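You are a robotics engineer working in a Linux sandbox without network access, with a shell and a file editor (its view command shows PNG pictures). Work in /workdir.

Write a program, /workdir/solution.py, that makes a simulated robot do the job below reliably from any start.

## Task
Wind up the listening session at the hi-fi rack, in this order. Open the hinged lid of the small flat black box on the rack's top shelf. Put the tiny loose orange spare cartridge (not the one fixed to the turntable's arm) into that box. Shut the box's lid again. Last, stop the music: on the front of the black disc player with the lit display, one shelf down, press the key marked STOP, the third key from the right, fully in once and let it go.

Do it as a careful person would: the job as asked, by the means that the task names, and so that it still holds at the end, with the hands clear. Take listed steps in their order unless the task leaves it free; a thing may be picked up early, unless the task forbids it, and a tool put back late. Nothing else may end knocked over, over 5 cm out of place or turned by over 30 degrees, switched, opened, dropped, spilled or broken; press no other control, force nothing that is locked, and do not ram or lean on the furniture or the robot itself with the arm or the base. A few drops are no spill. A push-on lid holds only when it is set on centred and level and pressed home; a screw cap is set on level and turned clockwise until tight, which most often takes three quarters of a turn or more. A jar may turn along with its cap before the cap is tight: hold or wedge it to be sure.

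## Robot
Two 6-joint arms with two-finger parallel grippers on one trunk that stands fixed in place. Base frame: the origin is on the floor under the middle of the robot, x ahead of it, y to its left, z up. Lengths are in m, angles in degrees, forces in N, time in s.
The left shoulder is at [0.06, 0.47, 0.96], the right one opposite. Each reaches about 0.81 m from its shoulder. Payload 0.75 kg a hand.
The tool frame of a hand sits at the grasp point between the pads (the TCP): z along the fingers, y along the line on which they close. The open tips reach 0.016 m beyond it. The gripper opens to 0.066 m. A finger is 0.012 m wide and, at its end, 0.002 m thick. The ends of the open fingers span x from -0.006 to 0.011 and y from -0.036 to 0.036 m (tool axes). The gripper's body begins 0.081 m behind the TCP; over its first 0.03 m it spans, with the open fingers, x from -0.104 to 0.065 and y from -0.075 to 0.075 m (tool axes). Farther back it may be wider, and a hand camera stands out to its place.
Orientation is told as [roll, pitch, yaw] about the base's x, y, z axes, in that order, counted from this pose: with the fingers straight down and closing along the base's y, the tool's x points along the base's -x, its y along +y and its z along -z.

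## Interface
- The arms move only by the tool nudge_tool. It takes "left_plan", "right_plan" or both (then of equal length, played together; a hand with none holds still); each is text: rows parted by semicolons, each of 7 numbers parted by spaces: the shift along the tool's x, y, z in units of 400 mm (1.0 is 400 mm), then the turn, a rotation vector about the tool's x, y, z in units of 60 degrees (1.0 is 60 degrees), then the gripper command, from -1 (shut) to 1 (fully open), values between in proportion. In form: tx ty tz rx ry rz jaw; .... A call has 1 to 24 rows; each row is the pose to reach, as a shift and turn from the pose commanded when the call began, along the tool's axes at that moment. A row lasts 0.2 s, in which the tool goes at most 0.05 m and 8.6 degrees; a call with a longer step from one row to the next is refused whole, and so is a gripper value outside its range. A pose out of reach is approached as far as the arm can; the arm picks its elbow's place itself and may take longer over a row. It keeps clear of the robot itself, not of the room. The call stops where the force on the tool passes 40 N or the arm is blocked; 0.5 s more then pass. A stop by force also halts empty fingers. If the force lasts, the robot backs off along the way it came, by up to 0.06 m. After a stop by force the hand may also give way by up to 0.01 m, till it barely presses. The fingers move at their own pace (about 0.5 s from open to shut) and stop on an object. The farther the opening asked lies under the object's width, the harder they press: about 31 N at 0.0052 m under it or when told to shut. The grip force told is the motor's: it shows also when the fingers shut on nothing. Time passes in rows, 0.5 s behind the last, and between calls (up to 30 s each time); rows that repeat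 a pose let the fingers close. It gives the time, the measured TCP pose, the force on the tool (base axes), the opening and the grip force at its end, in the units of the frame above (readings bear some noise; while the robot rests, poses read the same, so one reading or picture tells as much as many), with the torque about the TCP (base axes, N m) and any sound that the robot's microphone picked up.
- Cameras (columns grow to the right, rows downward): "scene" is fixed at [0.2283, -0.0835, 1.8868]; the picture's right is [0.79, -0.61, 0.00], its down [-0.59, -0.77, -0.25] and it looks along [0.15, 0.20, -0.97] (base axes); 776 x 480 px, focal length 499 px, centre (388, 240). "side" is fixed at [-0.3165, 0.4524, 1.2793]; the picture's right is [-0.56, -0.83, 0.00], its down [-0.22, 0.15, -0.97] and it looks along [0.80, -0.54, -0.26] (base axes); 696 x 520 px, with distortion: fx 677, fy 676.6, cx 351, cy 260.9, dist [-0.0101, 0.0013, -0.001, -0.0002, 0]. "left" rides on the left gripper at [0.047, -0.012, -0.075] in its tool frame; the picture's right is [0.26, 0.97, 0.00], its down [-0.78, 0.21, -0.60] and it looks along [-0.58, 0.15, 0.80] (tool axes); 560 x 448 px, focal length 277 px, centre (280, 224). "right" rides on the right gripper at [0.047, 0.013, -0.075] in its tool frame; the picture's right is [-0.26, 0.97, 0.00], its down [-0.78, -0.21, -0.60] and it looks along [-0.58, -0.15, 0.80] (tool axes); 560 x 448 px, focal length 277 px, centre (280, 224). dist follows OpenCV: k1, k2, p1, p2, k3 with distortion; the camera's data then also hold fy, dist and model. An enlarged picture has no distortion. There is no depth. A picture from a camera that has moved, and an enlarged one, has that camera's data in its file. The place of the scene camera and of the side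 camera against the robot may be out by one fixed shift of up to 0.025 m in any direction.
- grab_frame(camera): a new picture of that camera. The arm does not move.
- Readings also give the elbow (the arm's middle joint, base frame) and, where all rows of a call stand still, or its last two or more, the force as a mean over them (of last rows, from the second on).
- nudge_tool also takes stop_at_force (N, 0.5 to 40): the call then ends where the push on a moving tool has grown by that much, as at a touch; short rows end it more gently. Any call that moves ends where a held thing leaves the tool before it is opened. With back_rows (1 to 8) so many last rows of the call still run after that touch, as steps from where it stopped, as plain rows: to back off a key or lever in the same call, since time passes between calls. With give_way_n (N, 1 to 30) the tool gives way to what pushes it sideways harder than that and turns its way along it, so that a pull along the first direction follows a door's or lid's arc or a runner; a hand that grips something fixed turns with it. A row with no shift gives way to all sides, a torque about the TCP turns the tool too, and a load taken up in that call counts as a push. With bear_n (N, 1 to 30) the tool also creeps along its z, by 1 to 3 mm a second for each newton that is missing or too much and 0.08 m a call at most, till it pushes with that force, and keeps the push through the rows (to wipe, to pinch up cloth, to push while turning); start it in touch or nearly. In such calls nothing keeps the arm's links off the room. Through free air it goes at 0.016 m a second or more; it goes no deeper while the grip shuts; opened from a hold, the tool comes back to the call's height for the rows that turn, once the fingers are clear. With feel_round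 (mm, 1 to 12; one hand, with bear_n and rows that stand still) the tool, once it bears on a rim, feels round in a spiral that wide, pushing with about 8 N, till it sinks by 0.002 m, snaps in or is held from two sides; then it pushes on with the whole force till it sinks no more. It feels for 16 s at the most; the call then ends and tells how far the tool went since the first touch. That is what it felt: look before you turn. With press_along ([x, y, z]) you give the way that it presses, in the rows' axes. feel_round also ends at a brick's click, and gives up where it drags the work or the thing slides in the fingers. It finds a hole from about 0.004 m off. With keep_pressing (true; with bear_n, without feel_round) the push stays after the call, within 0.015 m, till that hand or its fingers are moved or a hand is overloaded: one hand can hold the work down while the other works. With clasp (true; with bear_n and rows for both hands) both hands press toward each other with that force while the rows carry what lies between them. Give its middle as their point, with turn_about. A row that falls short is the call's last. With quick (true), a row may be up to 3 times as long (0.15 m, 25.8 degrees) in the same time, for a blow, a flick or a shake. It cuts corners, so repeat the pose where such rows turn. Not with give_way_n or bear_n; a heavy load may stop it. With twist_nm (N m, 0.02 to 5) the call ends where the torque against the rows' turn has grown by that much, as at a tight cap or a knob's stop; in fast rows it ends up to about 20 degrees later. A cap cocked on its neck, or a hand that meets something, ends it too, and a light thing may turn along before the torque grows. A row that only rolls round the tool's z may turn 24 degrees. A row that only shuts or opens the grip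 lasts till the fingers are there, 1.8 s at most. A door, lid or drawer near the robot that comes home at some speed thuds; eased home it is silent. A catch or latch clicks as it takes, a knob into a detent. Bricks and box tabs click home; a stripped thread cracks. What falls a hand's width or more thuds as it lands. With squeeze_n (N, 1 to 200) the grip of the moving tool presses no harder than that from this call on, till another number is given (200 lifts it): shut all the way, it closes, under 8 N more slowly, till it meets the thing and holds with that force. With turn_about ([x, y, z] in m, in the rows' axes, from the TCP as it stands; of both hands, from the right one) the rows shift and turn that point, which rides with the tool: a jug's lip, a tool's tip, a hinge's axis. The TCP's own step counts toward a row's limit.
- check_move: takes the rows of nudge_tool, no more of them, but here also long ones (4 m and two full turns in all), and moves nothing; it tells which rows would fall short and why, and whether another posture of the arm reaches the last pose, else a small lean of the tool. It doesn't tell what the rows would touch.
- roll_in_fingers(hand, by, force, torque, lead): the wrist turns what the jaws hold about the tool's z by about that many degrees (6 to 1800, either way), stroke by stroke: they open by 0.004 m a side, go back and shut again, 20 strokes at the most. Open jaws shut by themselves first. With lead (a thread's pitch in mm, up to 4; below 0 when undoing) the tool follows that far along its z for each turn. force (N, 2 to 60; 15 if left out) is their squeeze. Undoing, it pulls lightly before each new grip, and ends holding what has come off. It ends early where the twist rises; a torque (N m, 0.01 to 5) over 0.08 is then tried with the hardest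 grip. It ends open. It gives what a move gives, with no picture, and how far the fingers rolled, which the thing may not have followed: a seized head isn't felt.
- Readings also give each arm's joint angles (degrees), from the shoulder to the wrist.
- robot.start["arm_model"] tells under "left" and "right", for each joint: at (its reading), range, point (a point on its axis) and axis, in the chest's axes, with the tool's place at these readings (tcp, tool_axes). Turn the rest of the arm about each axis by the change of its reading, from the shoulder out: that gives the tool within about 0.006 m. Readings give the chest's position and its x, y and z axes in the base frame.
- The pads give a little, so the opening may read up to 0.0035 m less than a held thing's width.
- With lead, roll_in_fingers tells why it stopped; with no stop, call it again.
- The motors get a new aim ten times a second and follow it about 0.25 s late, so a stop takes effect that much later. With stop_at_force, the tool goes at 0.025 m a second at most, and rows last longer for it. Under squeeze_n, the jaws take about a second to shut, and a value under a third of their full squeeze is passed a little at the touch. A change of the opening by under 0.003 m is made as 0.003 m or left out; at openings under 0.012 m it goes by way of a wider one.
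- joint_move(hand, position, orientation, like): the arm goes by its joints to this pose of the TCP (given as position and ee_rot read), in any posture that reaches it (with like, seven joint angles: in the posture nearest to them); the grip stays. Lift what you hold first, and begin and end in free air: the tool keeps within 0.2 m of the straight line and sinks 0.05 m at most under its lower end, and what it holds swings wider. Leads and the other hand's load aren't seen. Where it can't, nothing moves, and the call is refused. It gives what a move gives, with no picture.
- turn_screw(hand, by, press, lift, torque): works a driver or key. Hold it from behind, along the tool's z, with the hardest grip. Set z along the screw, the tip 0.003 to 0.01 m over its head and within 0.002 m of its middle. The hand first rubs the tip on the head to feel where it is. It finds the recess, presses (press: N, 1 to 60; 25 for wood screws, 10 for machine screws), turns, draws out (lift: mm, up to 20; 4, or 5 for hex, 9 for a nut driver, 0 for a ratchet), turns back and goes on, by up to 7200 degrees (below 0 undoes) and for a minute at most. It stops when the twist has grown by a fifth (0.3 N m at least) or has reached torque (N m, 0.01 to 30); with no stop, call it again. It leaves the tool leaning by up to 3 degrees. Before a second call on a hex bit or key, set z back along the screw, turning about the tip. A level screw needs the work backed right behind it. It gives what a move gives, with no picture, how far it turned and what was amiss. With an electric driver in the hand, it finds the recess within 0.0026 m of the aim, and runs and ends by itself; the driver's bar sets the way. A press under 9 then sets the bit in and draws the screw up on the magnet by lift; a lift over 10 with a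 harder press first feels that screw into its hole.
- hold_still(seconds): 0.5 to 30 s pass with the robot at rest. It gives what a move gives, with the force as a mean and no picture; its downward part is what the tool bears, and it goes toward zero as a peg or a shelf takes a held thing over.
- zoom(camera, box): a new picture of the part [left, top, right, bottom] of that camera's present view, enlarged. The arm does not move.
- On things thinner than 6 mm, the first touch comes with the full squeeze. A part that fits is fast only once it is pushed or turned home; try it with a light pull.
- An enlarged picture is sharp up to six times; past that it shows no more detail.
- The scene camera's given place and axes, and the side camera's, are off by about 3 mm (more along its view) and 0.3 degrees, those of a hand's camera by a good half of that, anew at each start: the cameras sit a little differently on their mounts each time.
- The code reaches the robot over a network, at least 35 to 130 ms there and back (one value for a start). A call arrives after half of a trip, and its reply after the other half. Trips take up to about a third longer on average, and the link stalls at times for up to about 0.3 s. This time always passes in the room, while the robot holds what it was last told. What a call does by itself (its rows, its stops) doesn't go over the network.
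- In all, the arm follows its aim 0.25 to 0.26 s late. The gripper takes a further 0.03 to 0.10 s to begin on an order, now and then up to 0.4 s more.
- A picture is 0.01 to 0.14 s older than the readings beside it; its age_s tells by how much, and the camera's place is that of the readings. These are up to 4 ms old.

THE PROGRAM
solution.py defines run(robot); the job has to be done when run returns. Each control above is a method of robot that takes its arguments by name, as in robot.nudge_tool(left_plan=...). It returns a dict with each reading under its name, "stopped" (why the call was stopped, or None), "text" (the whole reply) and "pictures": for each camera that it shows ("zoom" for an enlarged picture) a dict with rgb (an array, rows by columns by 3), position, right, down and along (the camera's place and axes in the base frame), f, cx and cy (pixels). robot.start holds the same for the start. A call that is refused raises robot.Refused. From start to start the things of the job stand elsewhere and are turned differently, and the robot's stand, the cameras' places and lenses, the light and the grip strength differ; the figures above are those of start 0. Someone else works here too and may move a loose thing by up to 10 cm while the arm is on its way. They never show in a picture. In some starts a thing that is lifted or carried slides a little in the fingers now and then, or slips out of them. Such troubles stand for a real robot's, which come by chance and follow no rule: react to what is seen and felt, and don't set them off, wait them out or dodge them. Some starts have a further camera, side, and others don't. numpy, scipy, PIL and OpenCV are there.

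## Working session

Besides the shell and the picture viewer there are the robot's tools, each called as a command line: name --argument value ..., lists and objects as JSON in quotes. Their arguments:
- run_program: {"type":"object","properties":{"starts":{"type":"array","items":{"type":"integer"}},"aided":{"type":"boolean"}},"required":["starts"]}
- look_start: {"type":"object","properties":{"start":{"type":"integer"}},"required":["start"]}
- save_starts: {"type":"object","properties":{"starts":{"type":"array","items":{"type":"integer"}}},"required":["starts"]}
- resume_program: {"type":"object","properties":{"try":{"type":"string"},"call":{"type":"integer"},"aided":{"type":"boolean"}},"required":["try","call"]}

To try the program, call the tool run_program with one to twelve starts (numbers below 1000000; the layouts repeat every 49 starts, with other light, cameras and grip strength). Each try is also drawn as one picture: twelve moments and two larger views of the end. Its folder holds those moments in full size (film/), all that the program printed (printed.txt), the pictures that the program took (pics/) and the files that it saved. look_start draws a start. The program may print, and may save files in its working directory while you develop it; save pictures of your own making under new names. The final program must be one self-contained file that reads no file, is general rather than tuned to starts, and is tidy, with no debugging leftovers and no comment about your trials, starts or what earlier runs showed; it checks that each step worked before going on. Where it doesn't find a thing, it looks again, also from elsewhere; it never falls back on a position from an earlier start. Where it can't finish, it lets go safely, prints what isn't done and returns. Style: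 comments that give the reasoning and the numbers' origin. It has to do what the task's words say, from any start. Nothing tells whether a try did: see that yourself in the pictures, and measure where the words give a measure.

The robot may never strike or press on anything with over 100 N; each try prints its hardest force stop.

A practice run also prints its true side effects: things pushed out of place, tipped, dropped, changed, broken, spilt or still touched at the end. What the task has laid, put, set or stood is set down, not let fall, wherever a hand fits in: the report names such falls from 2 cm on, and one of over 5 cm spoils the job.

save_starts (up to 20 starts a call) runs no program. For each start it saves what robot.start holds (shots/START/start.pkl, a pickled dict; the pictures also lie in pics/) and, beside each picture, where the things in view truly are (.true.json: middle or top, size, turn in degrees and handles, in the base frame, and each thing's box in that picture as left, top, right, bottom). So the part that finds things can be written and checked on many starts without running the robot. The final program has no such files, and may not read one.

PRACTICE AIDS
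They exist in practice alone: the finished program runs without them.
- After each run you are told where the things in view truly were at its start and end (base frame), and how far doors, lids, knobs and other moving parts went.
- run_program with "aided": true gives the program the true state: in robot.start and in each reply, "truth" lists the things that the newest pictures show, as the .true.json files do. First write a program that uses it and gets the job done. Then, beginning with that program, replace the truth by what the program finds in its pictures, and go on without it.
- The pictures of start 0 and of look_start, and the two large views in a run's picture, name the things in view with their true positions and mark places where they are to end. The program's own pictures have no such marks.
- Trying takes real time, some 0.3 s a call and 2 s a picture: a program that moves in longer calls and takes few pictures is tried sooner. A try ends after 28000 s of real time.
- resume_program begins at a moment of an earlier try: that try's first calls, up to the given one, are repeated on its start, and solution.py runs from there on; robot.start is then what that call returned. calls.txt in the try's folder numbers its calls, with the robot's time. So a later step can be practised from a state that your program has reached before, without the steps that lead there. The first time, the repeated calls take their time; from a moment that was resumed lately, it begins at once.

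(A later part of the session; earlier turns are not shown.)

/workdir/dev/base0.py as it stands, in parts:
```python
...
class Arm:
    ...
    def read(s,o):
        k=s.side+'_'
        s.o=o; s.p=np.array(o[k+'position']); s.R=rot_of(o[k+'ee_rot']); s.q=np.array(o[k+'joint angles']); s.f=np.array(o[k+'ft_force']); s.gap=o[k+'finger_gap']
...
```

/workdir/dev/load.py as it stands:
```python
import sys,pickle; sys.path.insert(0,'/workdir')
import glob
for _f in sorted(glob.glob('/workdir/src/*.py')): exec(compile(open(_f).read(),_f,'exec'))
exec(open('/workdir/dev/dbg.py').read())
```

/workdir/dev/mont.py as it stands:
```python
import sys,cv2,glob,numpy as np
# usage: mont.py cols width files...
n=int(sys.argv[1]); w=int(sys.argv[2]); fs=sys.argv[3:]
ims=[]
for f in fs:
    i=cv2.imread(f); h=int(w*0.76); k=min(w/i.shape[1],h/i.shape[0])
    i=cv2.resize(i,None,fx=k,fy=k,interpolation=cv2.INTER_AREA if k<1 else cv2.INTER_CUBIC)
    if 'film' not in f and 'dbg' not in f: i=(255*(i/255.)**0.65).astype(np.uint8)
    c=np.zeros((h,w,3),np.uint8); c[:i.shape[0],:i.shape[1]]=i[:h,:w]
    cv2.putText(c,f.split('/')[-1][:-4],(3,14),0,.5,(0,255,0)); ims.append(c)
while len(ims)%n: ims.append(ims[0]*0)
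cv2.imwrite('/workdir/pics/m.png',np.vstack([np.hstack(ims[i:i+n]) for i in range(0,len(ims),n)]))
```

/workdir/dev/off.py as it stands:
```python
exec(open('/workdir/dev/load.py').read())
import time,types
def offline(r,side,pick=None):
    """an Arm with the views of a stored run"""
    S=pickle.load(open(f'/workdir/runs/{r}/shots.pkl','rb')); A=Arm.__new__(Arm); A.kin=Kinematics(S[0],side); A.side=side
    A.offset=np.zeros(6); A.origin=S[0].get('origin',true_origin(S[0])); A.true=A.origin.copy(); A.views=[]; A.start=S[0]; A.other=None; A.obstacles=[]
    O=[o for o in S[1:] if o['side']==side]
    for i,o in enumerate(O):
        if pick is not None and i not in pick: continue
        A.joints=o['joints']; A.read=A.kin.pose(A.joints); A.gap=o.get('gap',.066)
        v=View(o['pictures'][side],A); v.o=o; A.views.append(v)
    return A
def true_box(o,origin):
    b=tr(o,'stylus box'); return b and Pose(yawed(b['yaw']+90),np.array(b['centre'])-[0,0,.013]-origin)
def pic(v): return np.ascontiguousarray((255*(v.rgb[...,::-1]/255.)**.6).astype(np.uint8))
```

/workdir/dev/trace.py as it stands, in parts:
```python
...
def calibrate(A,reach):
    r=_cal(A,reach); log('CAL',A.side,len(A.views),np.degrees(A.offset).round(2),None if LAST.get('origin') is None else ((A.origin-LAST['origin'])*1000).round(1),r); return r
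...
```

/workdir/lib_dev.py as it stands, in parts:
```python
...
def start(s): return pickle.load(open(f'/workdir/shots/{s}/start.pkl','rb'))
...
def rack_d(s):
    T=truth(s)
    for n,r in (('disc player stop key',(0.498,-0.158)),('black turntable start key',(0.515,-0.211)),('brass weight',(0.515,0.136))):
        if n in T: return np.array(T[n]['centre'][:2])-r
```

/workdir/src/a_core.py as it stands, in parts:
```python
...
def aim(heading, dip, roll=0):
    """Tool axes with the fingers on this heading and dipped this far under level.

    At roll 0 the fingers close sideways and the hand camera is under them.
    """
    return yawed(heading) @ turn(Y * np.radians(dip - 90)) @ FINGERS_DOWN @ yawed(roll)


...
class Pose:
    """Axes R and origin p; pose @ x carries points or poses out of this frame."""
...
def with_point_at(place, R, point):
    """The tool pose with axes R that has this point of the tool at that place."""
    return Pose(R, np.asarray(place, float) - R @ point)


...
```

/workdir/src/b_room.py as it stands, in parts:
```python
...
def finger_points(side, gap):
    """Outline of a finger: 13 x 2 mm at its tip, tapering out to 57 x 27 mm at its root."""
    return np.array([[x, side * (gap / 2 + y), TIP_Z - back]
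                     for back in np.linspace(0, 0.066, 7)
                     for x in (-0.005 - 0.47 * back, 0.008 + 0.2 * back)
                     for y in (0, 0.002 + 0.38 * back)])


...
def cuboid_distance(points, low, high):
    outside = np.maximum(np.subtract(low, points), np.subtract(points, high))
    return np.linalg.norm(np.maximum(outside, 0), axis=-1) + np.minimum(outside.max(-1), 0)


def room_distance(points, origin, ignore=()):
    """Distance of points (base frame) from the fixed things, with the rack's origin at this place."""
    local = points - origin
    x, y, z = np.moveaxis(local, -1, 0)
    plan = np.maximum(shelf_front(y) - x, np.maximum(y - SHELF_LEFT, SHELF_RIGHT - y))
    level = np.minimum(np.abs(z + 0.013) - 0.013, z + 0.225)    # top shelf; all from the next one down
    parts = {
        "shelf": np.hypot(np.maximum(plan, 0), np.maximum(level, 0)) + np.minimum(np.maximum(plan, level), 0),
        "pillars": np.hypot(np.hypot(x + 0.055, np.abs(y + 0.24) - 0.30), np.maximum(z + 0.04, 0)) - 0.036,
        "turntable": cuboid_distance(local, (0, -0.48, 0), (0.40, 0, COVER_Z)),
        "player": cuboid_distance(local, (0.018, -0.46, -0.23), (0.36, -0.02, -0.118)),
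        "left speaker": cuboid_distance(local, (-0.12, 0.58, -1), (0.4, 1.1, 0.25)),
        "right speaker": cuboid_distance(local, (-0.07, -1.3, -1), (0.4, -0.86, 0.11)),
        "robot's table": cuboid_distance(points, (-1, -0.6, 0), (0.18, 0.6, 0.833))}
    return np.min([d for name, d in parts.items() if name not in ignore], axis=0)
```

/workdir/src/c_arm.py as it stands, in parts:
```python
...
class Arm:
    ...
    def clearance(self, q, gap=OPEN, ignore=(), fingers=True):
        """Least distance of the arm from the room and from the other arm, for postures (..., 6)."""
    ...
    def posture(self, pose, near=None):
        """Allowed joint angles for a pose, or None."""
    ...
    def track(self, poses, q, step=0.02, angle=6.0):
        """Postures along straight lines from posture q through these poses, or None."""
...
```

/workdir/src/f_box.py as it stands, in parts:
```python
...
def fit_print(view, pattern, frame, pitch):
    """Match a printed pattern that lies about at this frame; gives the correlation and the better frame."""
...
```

View /workdir/pics/m.png

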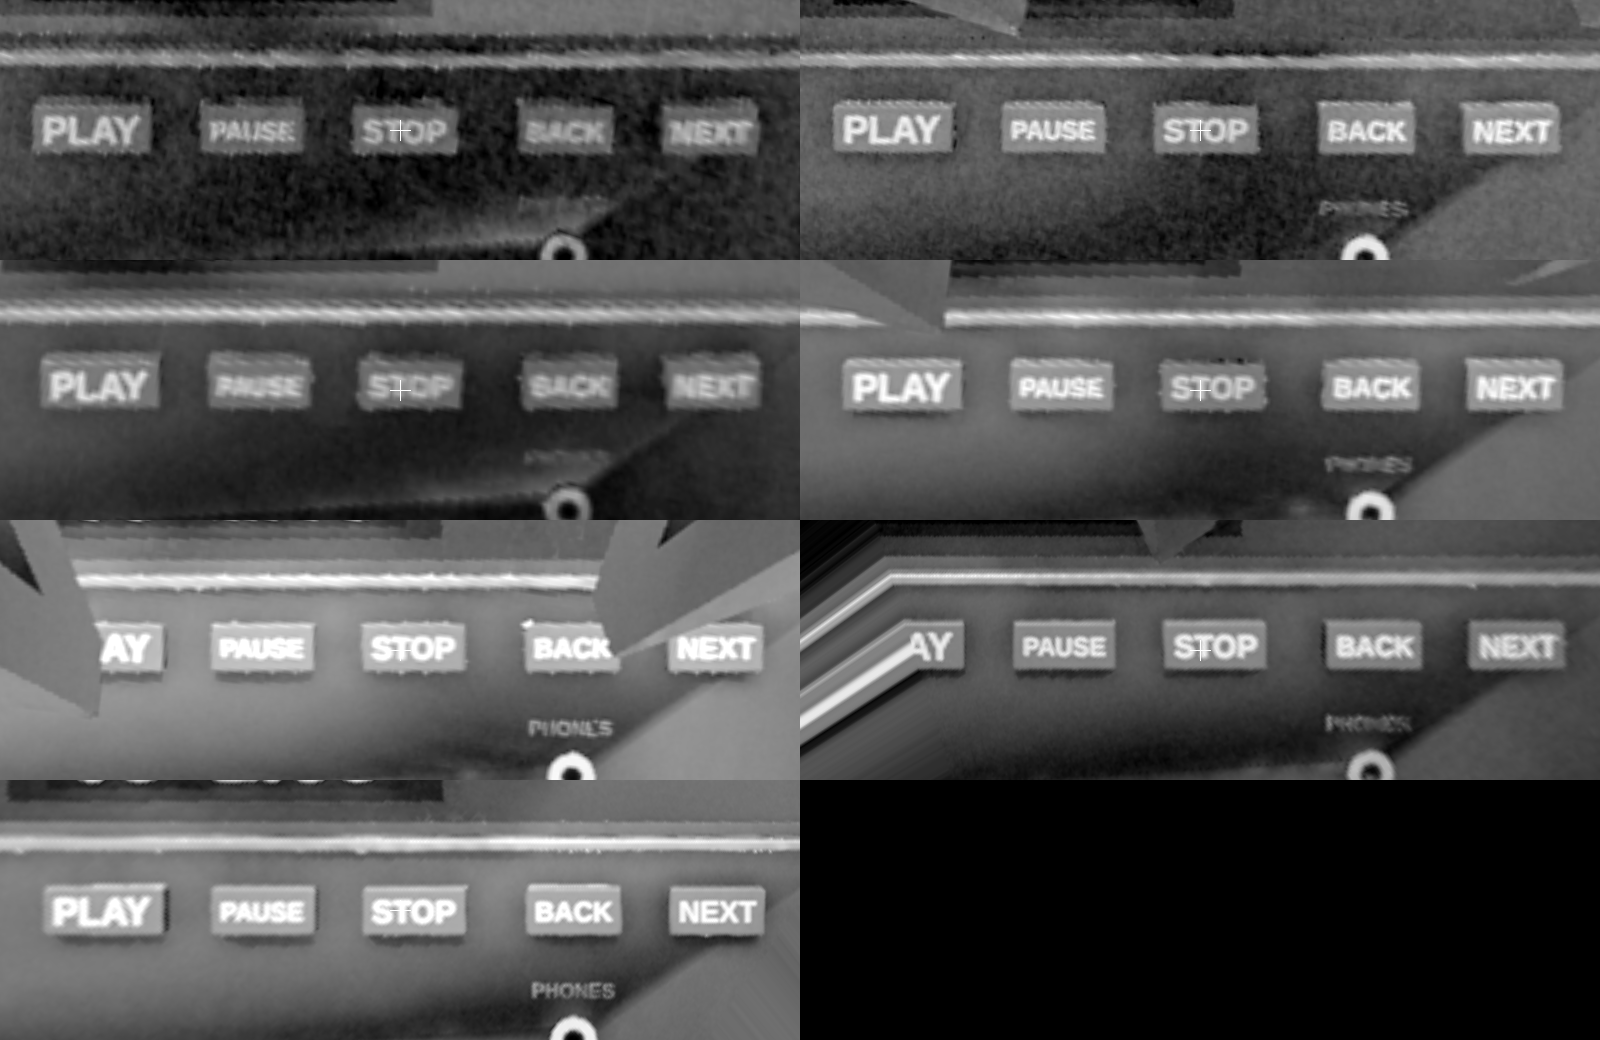

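```bash
cd /workdir; cat >> src/g_things.py <<'E'


# ---------------------------------------------------------------- finding the key

PANEL = np.array([[0, 0, -1], [-1, 0, 0], [0, 1, 0]])    # axes of the player's front as one reads it
STOP_KEY = np.array([0.016, -0.354, -0.185])             # the middle of its face, in the rack's frame


def find_stop_key(view):
    """The middle of the STOP key's face, by the row of five keys that it is the middle one of; or None."""
    row = np.zeros((24, 372), np.float32)    # 0.5 mm a pixel
    for middle, width in ((-77.3, 30), (-37.5, 26), (0, 26), (40.1, 24), (75.8, 24)):    # mm; PLAY to NEXT
        middle = round(186 + 2 * middle)
        row[:, middle - width:middle + width] = 1
        row[6:18, middle - width + 5:middle + width - 5] = 1.6    # its white word
    score, frame = max((fit_print(view, row, Pose(PANEL, STOP_KEY + shift * Y), 0.0005)
                        for shift in (0, -0.012, 0.012)), key=lambda fit: fit[0])
    view.fit = score
    return frame.p if score > 0.6 and np.linalg.norm(frame.p - STOP_KEY) < 0.018 else None    # half the keys' pitch
E
python3 - <<'E'
s=open('/workdir/src/b_room.py').read()
s=s.replace('''        "left speaker"''','''        "fir cones on it": cuboid_distance(local, (0.04, -0.46, -0.118), (0.36, -0.02, -0.06)),
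        "left speaker"''')
open('/workdir/src/b_room.py','w').write(s)
E
cat > dev/e15.py <<'E'
exec(open('/workdir/dev/off.py').read())
for r in ('019_start3','019_start29'):
    A=offline(r,'right'); calibrate(A,0.03)
    for i,v in enumerate(A.views):
        t=time.time(); k=find_stop_key(v); print(r,i,v.camera.p.round(3),'%.2f'%v.fit,k is not None and ((k-STOP_KEY)*1000).round(1),'%.1fs'%(time.time()-t))
E
python3 dev/e15.py
cat > dev/e16.py <<'E'
exec(open('/workdir/dev/off.py').read())
from lib_dev import start, rack_d
print(sorted({tuple(float(x) for x in rack_d(n).round(2)) for n in range(30)}))
A=offline('019_start3','right',pick=[]); A.joints=np.radians([-3.5,-30,91,0,110,0]); print(np.degrees(A.kin.low),np.degrees(A.kin.high))
F=np.vstack([finger_points(s,0) for s in(-1,1)])
for dx in (-.15,-.1,-.05,0,.05):
  for dy in (-.15,-.05,.1):
    A.origin=np.array([.478+dx,.194+dy,.886]); R_=[]
    for roll in (0,45,-45,90,-90,135,-135,180):
      best=None
      for dip in (10,20,30,40,50,60):
        for h in (-45,-30,-15,0,15,30,45):
            R=aim(h,dip,roll); lead=F[(F@R.T)[:,0].argmax()]
            q=A.posture(with_point_at(STOP_KEY,R,lead))
            if q is None: continue
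            path=A.track([with_point_at(STOP_KEY-0.04*X,R,lead)],q)
            if path is None: continue
            c=A.clearance(np.vstack([q,path]),0,fingers=False).min(); s=min(c,.02)-1e-4*dip-1e-4*abs(h)
            if best is None or s>best[0]: best=(s,roll,dip,h,round(c*1000))
      if best: R_.append(best)
    print(dx,dy,[b[1:] for b in sorted(R_,reverse=True)[:4]])
E
python3 dev/e16.py
```

```text
019_start3 0 [-0.148 -0.439  0.35 ] 0.00 False 0.1s
019_start3 1 [-0.156 -0.332  0.305] 0.00 False 0.0s
019_start3 2 [-0.192 -0.34   0.187] 0.00 False 0.0s
019_start3 3 [-0.172 -0.343  0.074] 0.00 False 0.0s
019_start3 4 [-0.17  -0.279  0.065] 0.00 False 0.0s
019_start3 5 [-0.166 -0.266  0.063] 0.00 False 0.0s
019_start3 6 [-0.172 -0.341  0.071] 0.00 False 0.0s
019_start3 7 [-0.199 -0.343 -0.027] 0.92 [0.  1.1 1.5] 0.1s
019_start3 8 [-0.183 -0.344 -0.114] 0.89 [0.  0.8 1.2] 0.1s
019_start3 9 [-0.149 -0.439  0.35 ] 0.00 False 0.0s
019_start29 0 [-0.15  -0.444  0.352] 0.00 False 0.0s
019_start29 1 [-0.156 -0.335  0.306] 0.00 False 0.0s
019_start29 2 [-0.195 -0.342  0.192] 0.00 False 0.0s
019_start29 3 [-0.178 -0.343  0.079] 0.00 False 0.0s
019_start29 4 [-0.178 -0.278  0.068] 0.00 False 0.0s
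019_start29 5 [-0.174 -0.267  0.067] 0.00 False 0.0s
019_start29 6 [-0.178 -0.344  0.076] 0.00 False 0.0s
019_start29 7 [-0.208 -0.345 -0.023] 0.90 [ 0.  -0.3  3.1] 0.1s
019_start29 8 [-0.194 -0.346 -0.112] 0.88 [ 0.  -0.8  1.9] 0.1s
019_start29 9 [-0.176 -0.365 -0.161] 0.91 [ 0.  -1.1  1.2] 0.1s
019_start29 10 [-0.158 -0.309 -0.136] 0.92 [ 0.  -1.   1.9] 0.1s
019_start29 11 [-0.164 -0.39  -0.146] 0.89 [ 0.  -1.6  0.6] 0.1s
019_start29 12 [-0.149 -0.443  0.352] 0.00 False 0.0s
[(-0.15, -0.05), (-0.15, 0.05), (-0.1, -0.1), (-0.1, 0.1), (-0.05, -0.15), (-0.05, -0.05), (-0.05, 0.0), (-0.05, 0.05), (0.0, -0.05), (0.0, 0.0), (0.0, 0.05), (0.05, -0.05), (0.05, 0.0), (0.05, 0.05)]
[-175. -104.    2. -175. -105. -175.] [175.  70. 178. 175. 126. 175.]
-0.15 -0.15 [(90, 60, 0, -6), (-90, 60, 0, -6), (45, 50, -45, -6), (-135, 50, -45, -8)]
-0.15 -0.05 [(90, 60, 0, -6), (-90, 60, 0, -6), (45, 50, -45, -6), (-135, 50, -45, -8)]
-0.15 0.1 [(90, 60, 0, -6), (-90, 60, 0, -6), (-135, 50, -45, -8), (0, 60, 0, -12)]
-0.1 -0.15 [(90, 50, 15, 9), (-90, 50, -15, 9), (45, 40, -45, 5), (-135, 50, 0, 0)]
-0.1 -0.05 [(90, 50, 15, 9), (-90, 50, -15, 9), (45, 40, -45, 5), (135, 50, 0, 0)]
-0.1 0.1 [(90, 50, 15, 9), (-90, 50, -15, 9), (135, 50, 0, 0), (-135, 50, 0, 0)]
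-0.05 -0.15 [(180, 50, 0, 30), (135, 50, 0, 20), (-135, 50, 0, 21), (90, 40, 0, 16)]
-0.05 -0.05 [(180, 50, 0, 30), (135, 50, 0, 20), (-135, 50, 0, 21), (90, 40, 0, 16)]
-0.05 0.1 [(180, 50, 0, 30), (135, 50, 0, 20), (-135, 50, 0, 21), (90, 40, 0, 16)]
0 -0.15 [(135, 10, 0, 20), (90, 10, 0, 21), (-45, 10, 0, 21), (-90, 10, 0, 21)]
0 -0.05 [(180, 20, 0, 24), (135, 20, 0, 25), (90, 20, 0, 26), (45, 20, 0, 25)]
0 0.1 [(180, 30, 0, 32), (135, 30, 0, 33), (90, 30, 0, 34), (-45, 30, 0, 28)]
0.05 -0.15 [(135, 10, 0, 27), (90, 10, 0, 24), (-45, 10, 0, 22), (-90, 10, 0, 26)]
0.05 -0.05 [(90, 10, 0, 24), (-90, 10, 0, 26), (180, 20, 0, 33), (135, 20, 0, 38)]
0.05 0.1 [(135, 30, 0, 46), (-90, 30, 0, 35), (180, 40, 0, 39), (90, 40, 0, 22)]
```

```bash
cd /workdir; python3 -c "
from lib_dev import *
print([(n,tuple(float(x) for x in rack_d(n).round(2))) for n in range(30) if rack_d(n)[0]<-0.07])
for n in (5,): print(start(n)['pictures'].keys())
"; ls shots/5/pics; python3 dev/mont.py 2 800 shots/5/pics/000_{scene,side,right,left}.png
```

```text
[(2, (-0.1, -0.1)), (5, (-0.15, 0.05)), (7, (-0.1, -0.1)), (18, (-0.15, -0.05)), (20, (-0.1, 0.1)), (21, (-0.15, -0.05))]
dict_keys(['scene', 'right', 'left', 'side'])
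000_left.json
000_left.png
000_left.true.json
000_right.json
000_right.png
000_right.true.json
000_scene.json
000_scene.png
000_scene.true.json
000_side.json
000_side.png
000_side.true.json
```

View /workdir/pics/m.png

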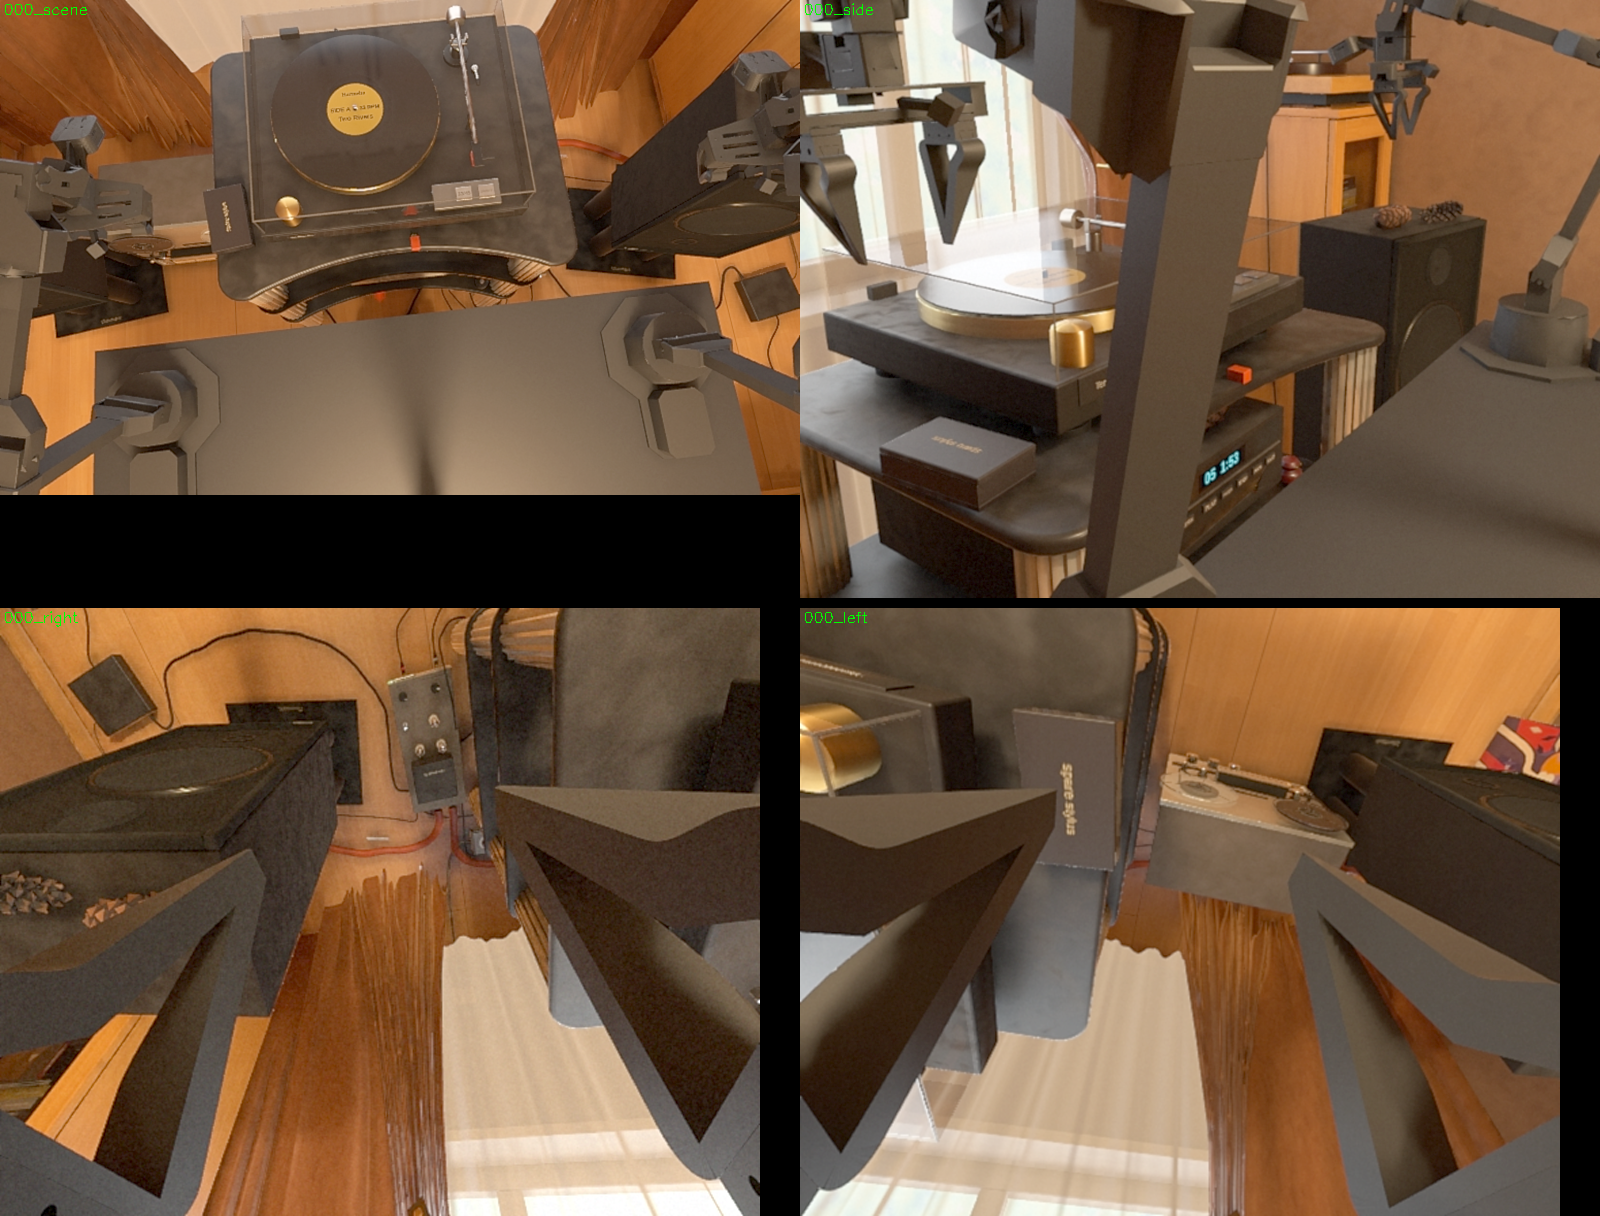

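```bash
cd /workdir; ls runs/019_start29/film runs/023_start5/film; python3 -c "
import cv2; print(cv2.imread('runs/023_start5/film.png').shape)"; ls runs/019_start29/pics | grep -v -E 'left|right' | tr '\n' ' '
```

```text
runs/019_start29/film:
00_0s.png
01_12s.png
02_24s.png
03_38s.png
04_48s.png
05_59s.png
06_76s.png
07_88s.png
08_102s.png
09_115s.png
10_131s.png
11_141s.png

runs/023_start5/film:
00_0s.png
01_10s.png
02_26s.png
03_48s.png
04_59s.png
05_71s.png
06_84s.png
07_97s.png
08_108s.png
09_127s.png
10_143s.png
11_152s.png
(1000, 1280, 3)
000_scene.json 000_scene.png 000_side.json 000_side.png 
```

View /workdir/runs/019_start29/film.png

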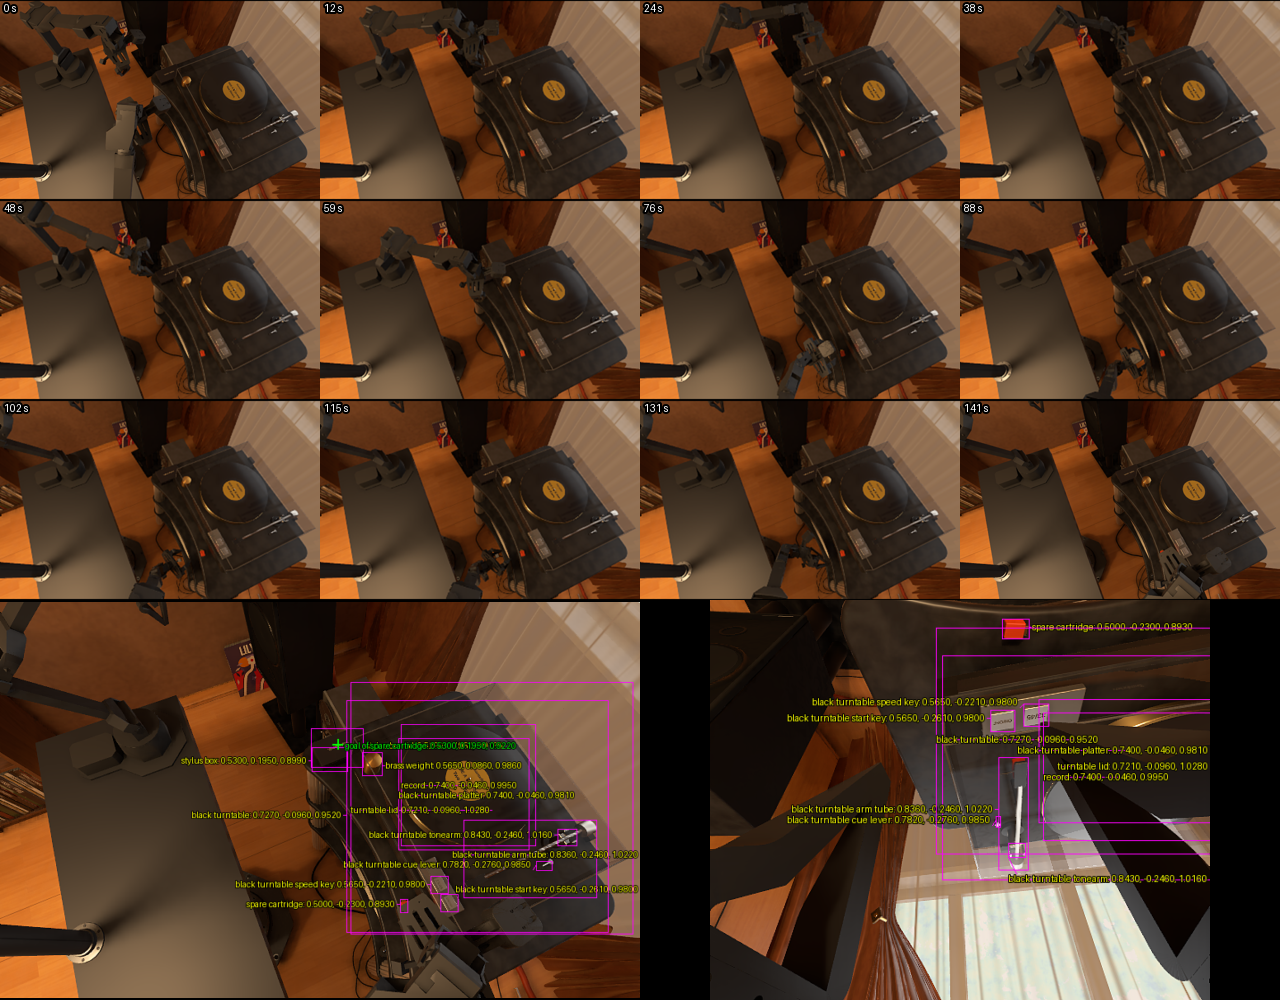

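```bash
cd /workdir; ls src; cat src/g_things.py | head -60
```

```text
a_core.py
b_room.py
c_arm.py
d_view.py
e_survey.py
f_box.py
g_things.py
h_job.py


# ---------------------------------------------------------------- finding the cartridge

CARTRIDGE = np.array([0.024, 0.016, 0.015])    # its orange body; a gold stub adds 4 mm at one end
CORNERS = np.array([[x, y, z] for x in (-0.5, 0.5) for y in (-0.5, 0.5) for z in (-0.5, 0.5)])


def orange_blobs(view):
    """Outlines of the deep orange patches (red is about 4 times green), which wood and brass are not."""
    red, green, _ = np.moveaxis(blur(view.rgb.astype(np.float32), 0.7), -1, 0)
    orange = cv2.morphologyEx(red - 2.1 * green, cv2.MORPH_CLOSE, np.ones((3, 3), np.uint8))
    count, labels, stats, _ = cv2.connectedComponentsWithStats(np.uint8((orange > 15) & (orange > 0.15 * red)))
    for i in range(1, count):
        if 25 < stats[i, cv2.CC_STAT_AREA] < 12000:
            rows, columns = np.nonzero((labels == i) & (orange > 0.4 * np.median(orange[labels == i])))
            yield cv2.convexHull(np.c_[columns, rows].astype(np.int32))[:, 0] + 0.5


def fit_cartridge(view, blob, floor):
    """The pose of a block on this floor whose silhouette is the blob, and the misfit (m)."""
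    spokes = np.array([np.cos(np.arange(24) * np.pi / 12), np.sin(np.arange(24) * np.pi / 12)])
    extent = (blob @ spokes).max(0) + 0.2
    middle = view.on_plane((blob.min(0) + blob.max(0)) / 2, floor + CARTRIDGE[2] / 2)
    scale = np.linalg.norm(middle - view.camera.p) / view.f

    def misfit(x):    # edges are good to 1 px, the camera's height to 2 mm
        block = Pose(yawed(x[3]), middle + x[:3] * 0.001) @ (CORNERS * (CARTRIDGE - 0.001))    # less its rounding
        return np.r_[(view.pixels(block) @ spokes).max(0) - extent, x[2] / 2]

    fit = min((least_squares(misfit, [0, 0, 0, yaw], x_scale=[1, 1, 1, 5], loss="soft_l1", f_scale=0.7, max_nfev=20)
               for yaw in (0, 45, 90, 135)), key=lambda fit: fit.cost)
    return Pose(yawed(fit.x[3]), middle + fit.x[:3] * 0.001), np.abs(fit.fun).mean() * scale + abs(fit.x[2]) * 1e-4


def find_cartridge(view, floor=0.0):
    """The cartridge where it lies in the open on the top shelf, or None.

    The one on the tone arm, the curtains and the floor drop out: their rays don't end on the bare shelf.
    """
    fits = []
    for blob in orange_blobs(view):
        x, y, _ = place = view.on_plane(blob.mean(0), floor + CARTRIDGE[2] / 2)
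        ahead = (view.camera.inv() @ place)[2] > 0.03
        on_shelf = shelf_front(y) - 0.01 < x < 0.4 and SHELF_RIGHT < y < SHELF_LEFT + 0.02
        if ahead and on_shelf and (x < 0.03 or not -0.48 < y < 0) and view.shows(blob + 3 * np.sign(blob - blob.mean(0))).all():
            fits.append(fit_cartridge(view, blob, floor))
    pose, misfit = min(fits, key=lambda fit: fit[1], default=(None, 1))
    view.fits = fits
    return pose if misfit < 0.0013 else None


# ---------------------------------------------------------------- finding the key

PANEL = np.array([[0, 0, -1], [-1, 0, 0], [0, 1, 0]])    # axes of the player's front as one reads it
STOP_KEY = np.array([0.016, -0.354, -0.185])             # the middle of its face, in the rack's frame


def find_stop_key(view):
    """The middle of the STOP key's face, by the row of five keys that it is the middle one of; or None."""
```

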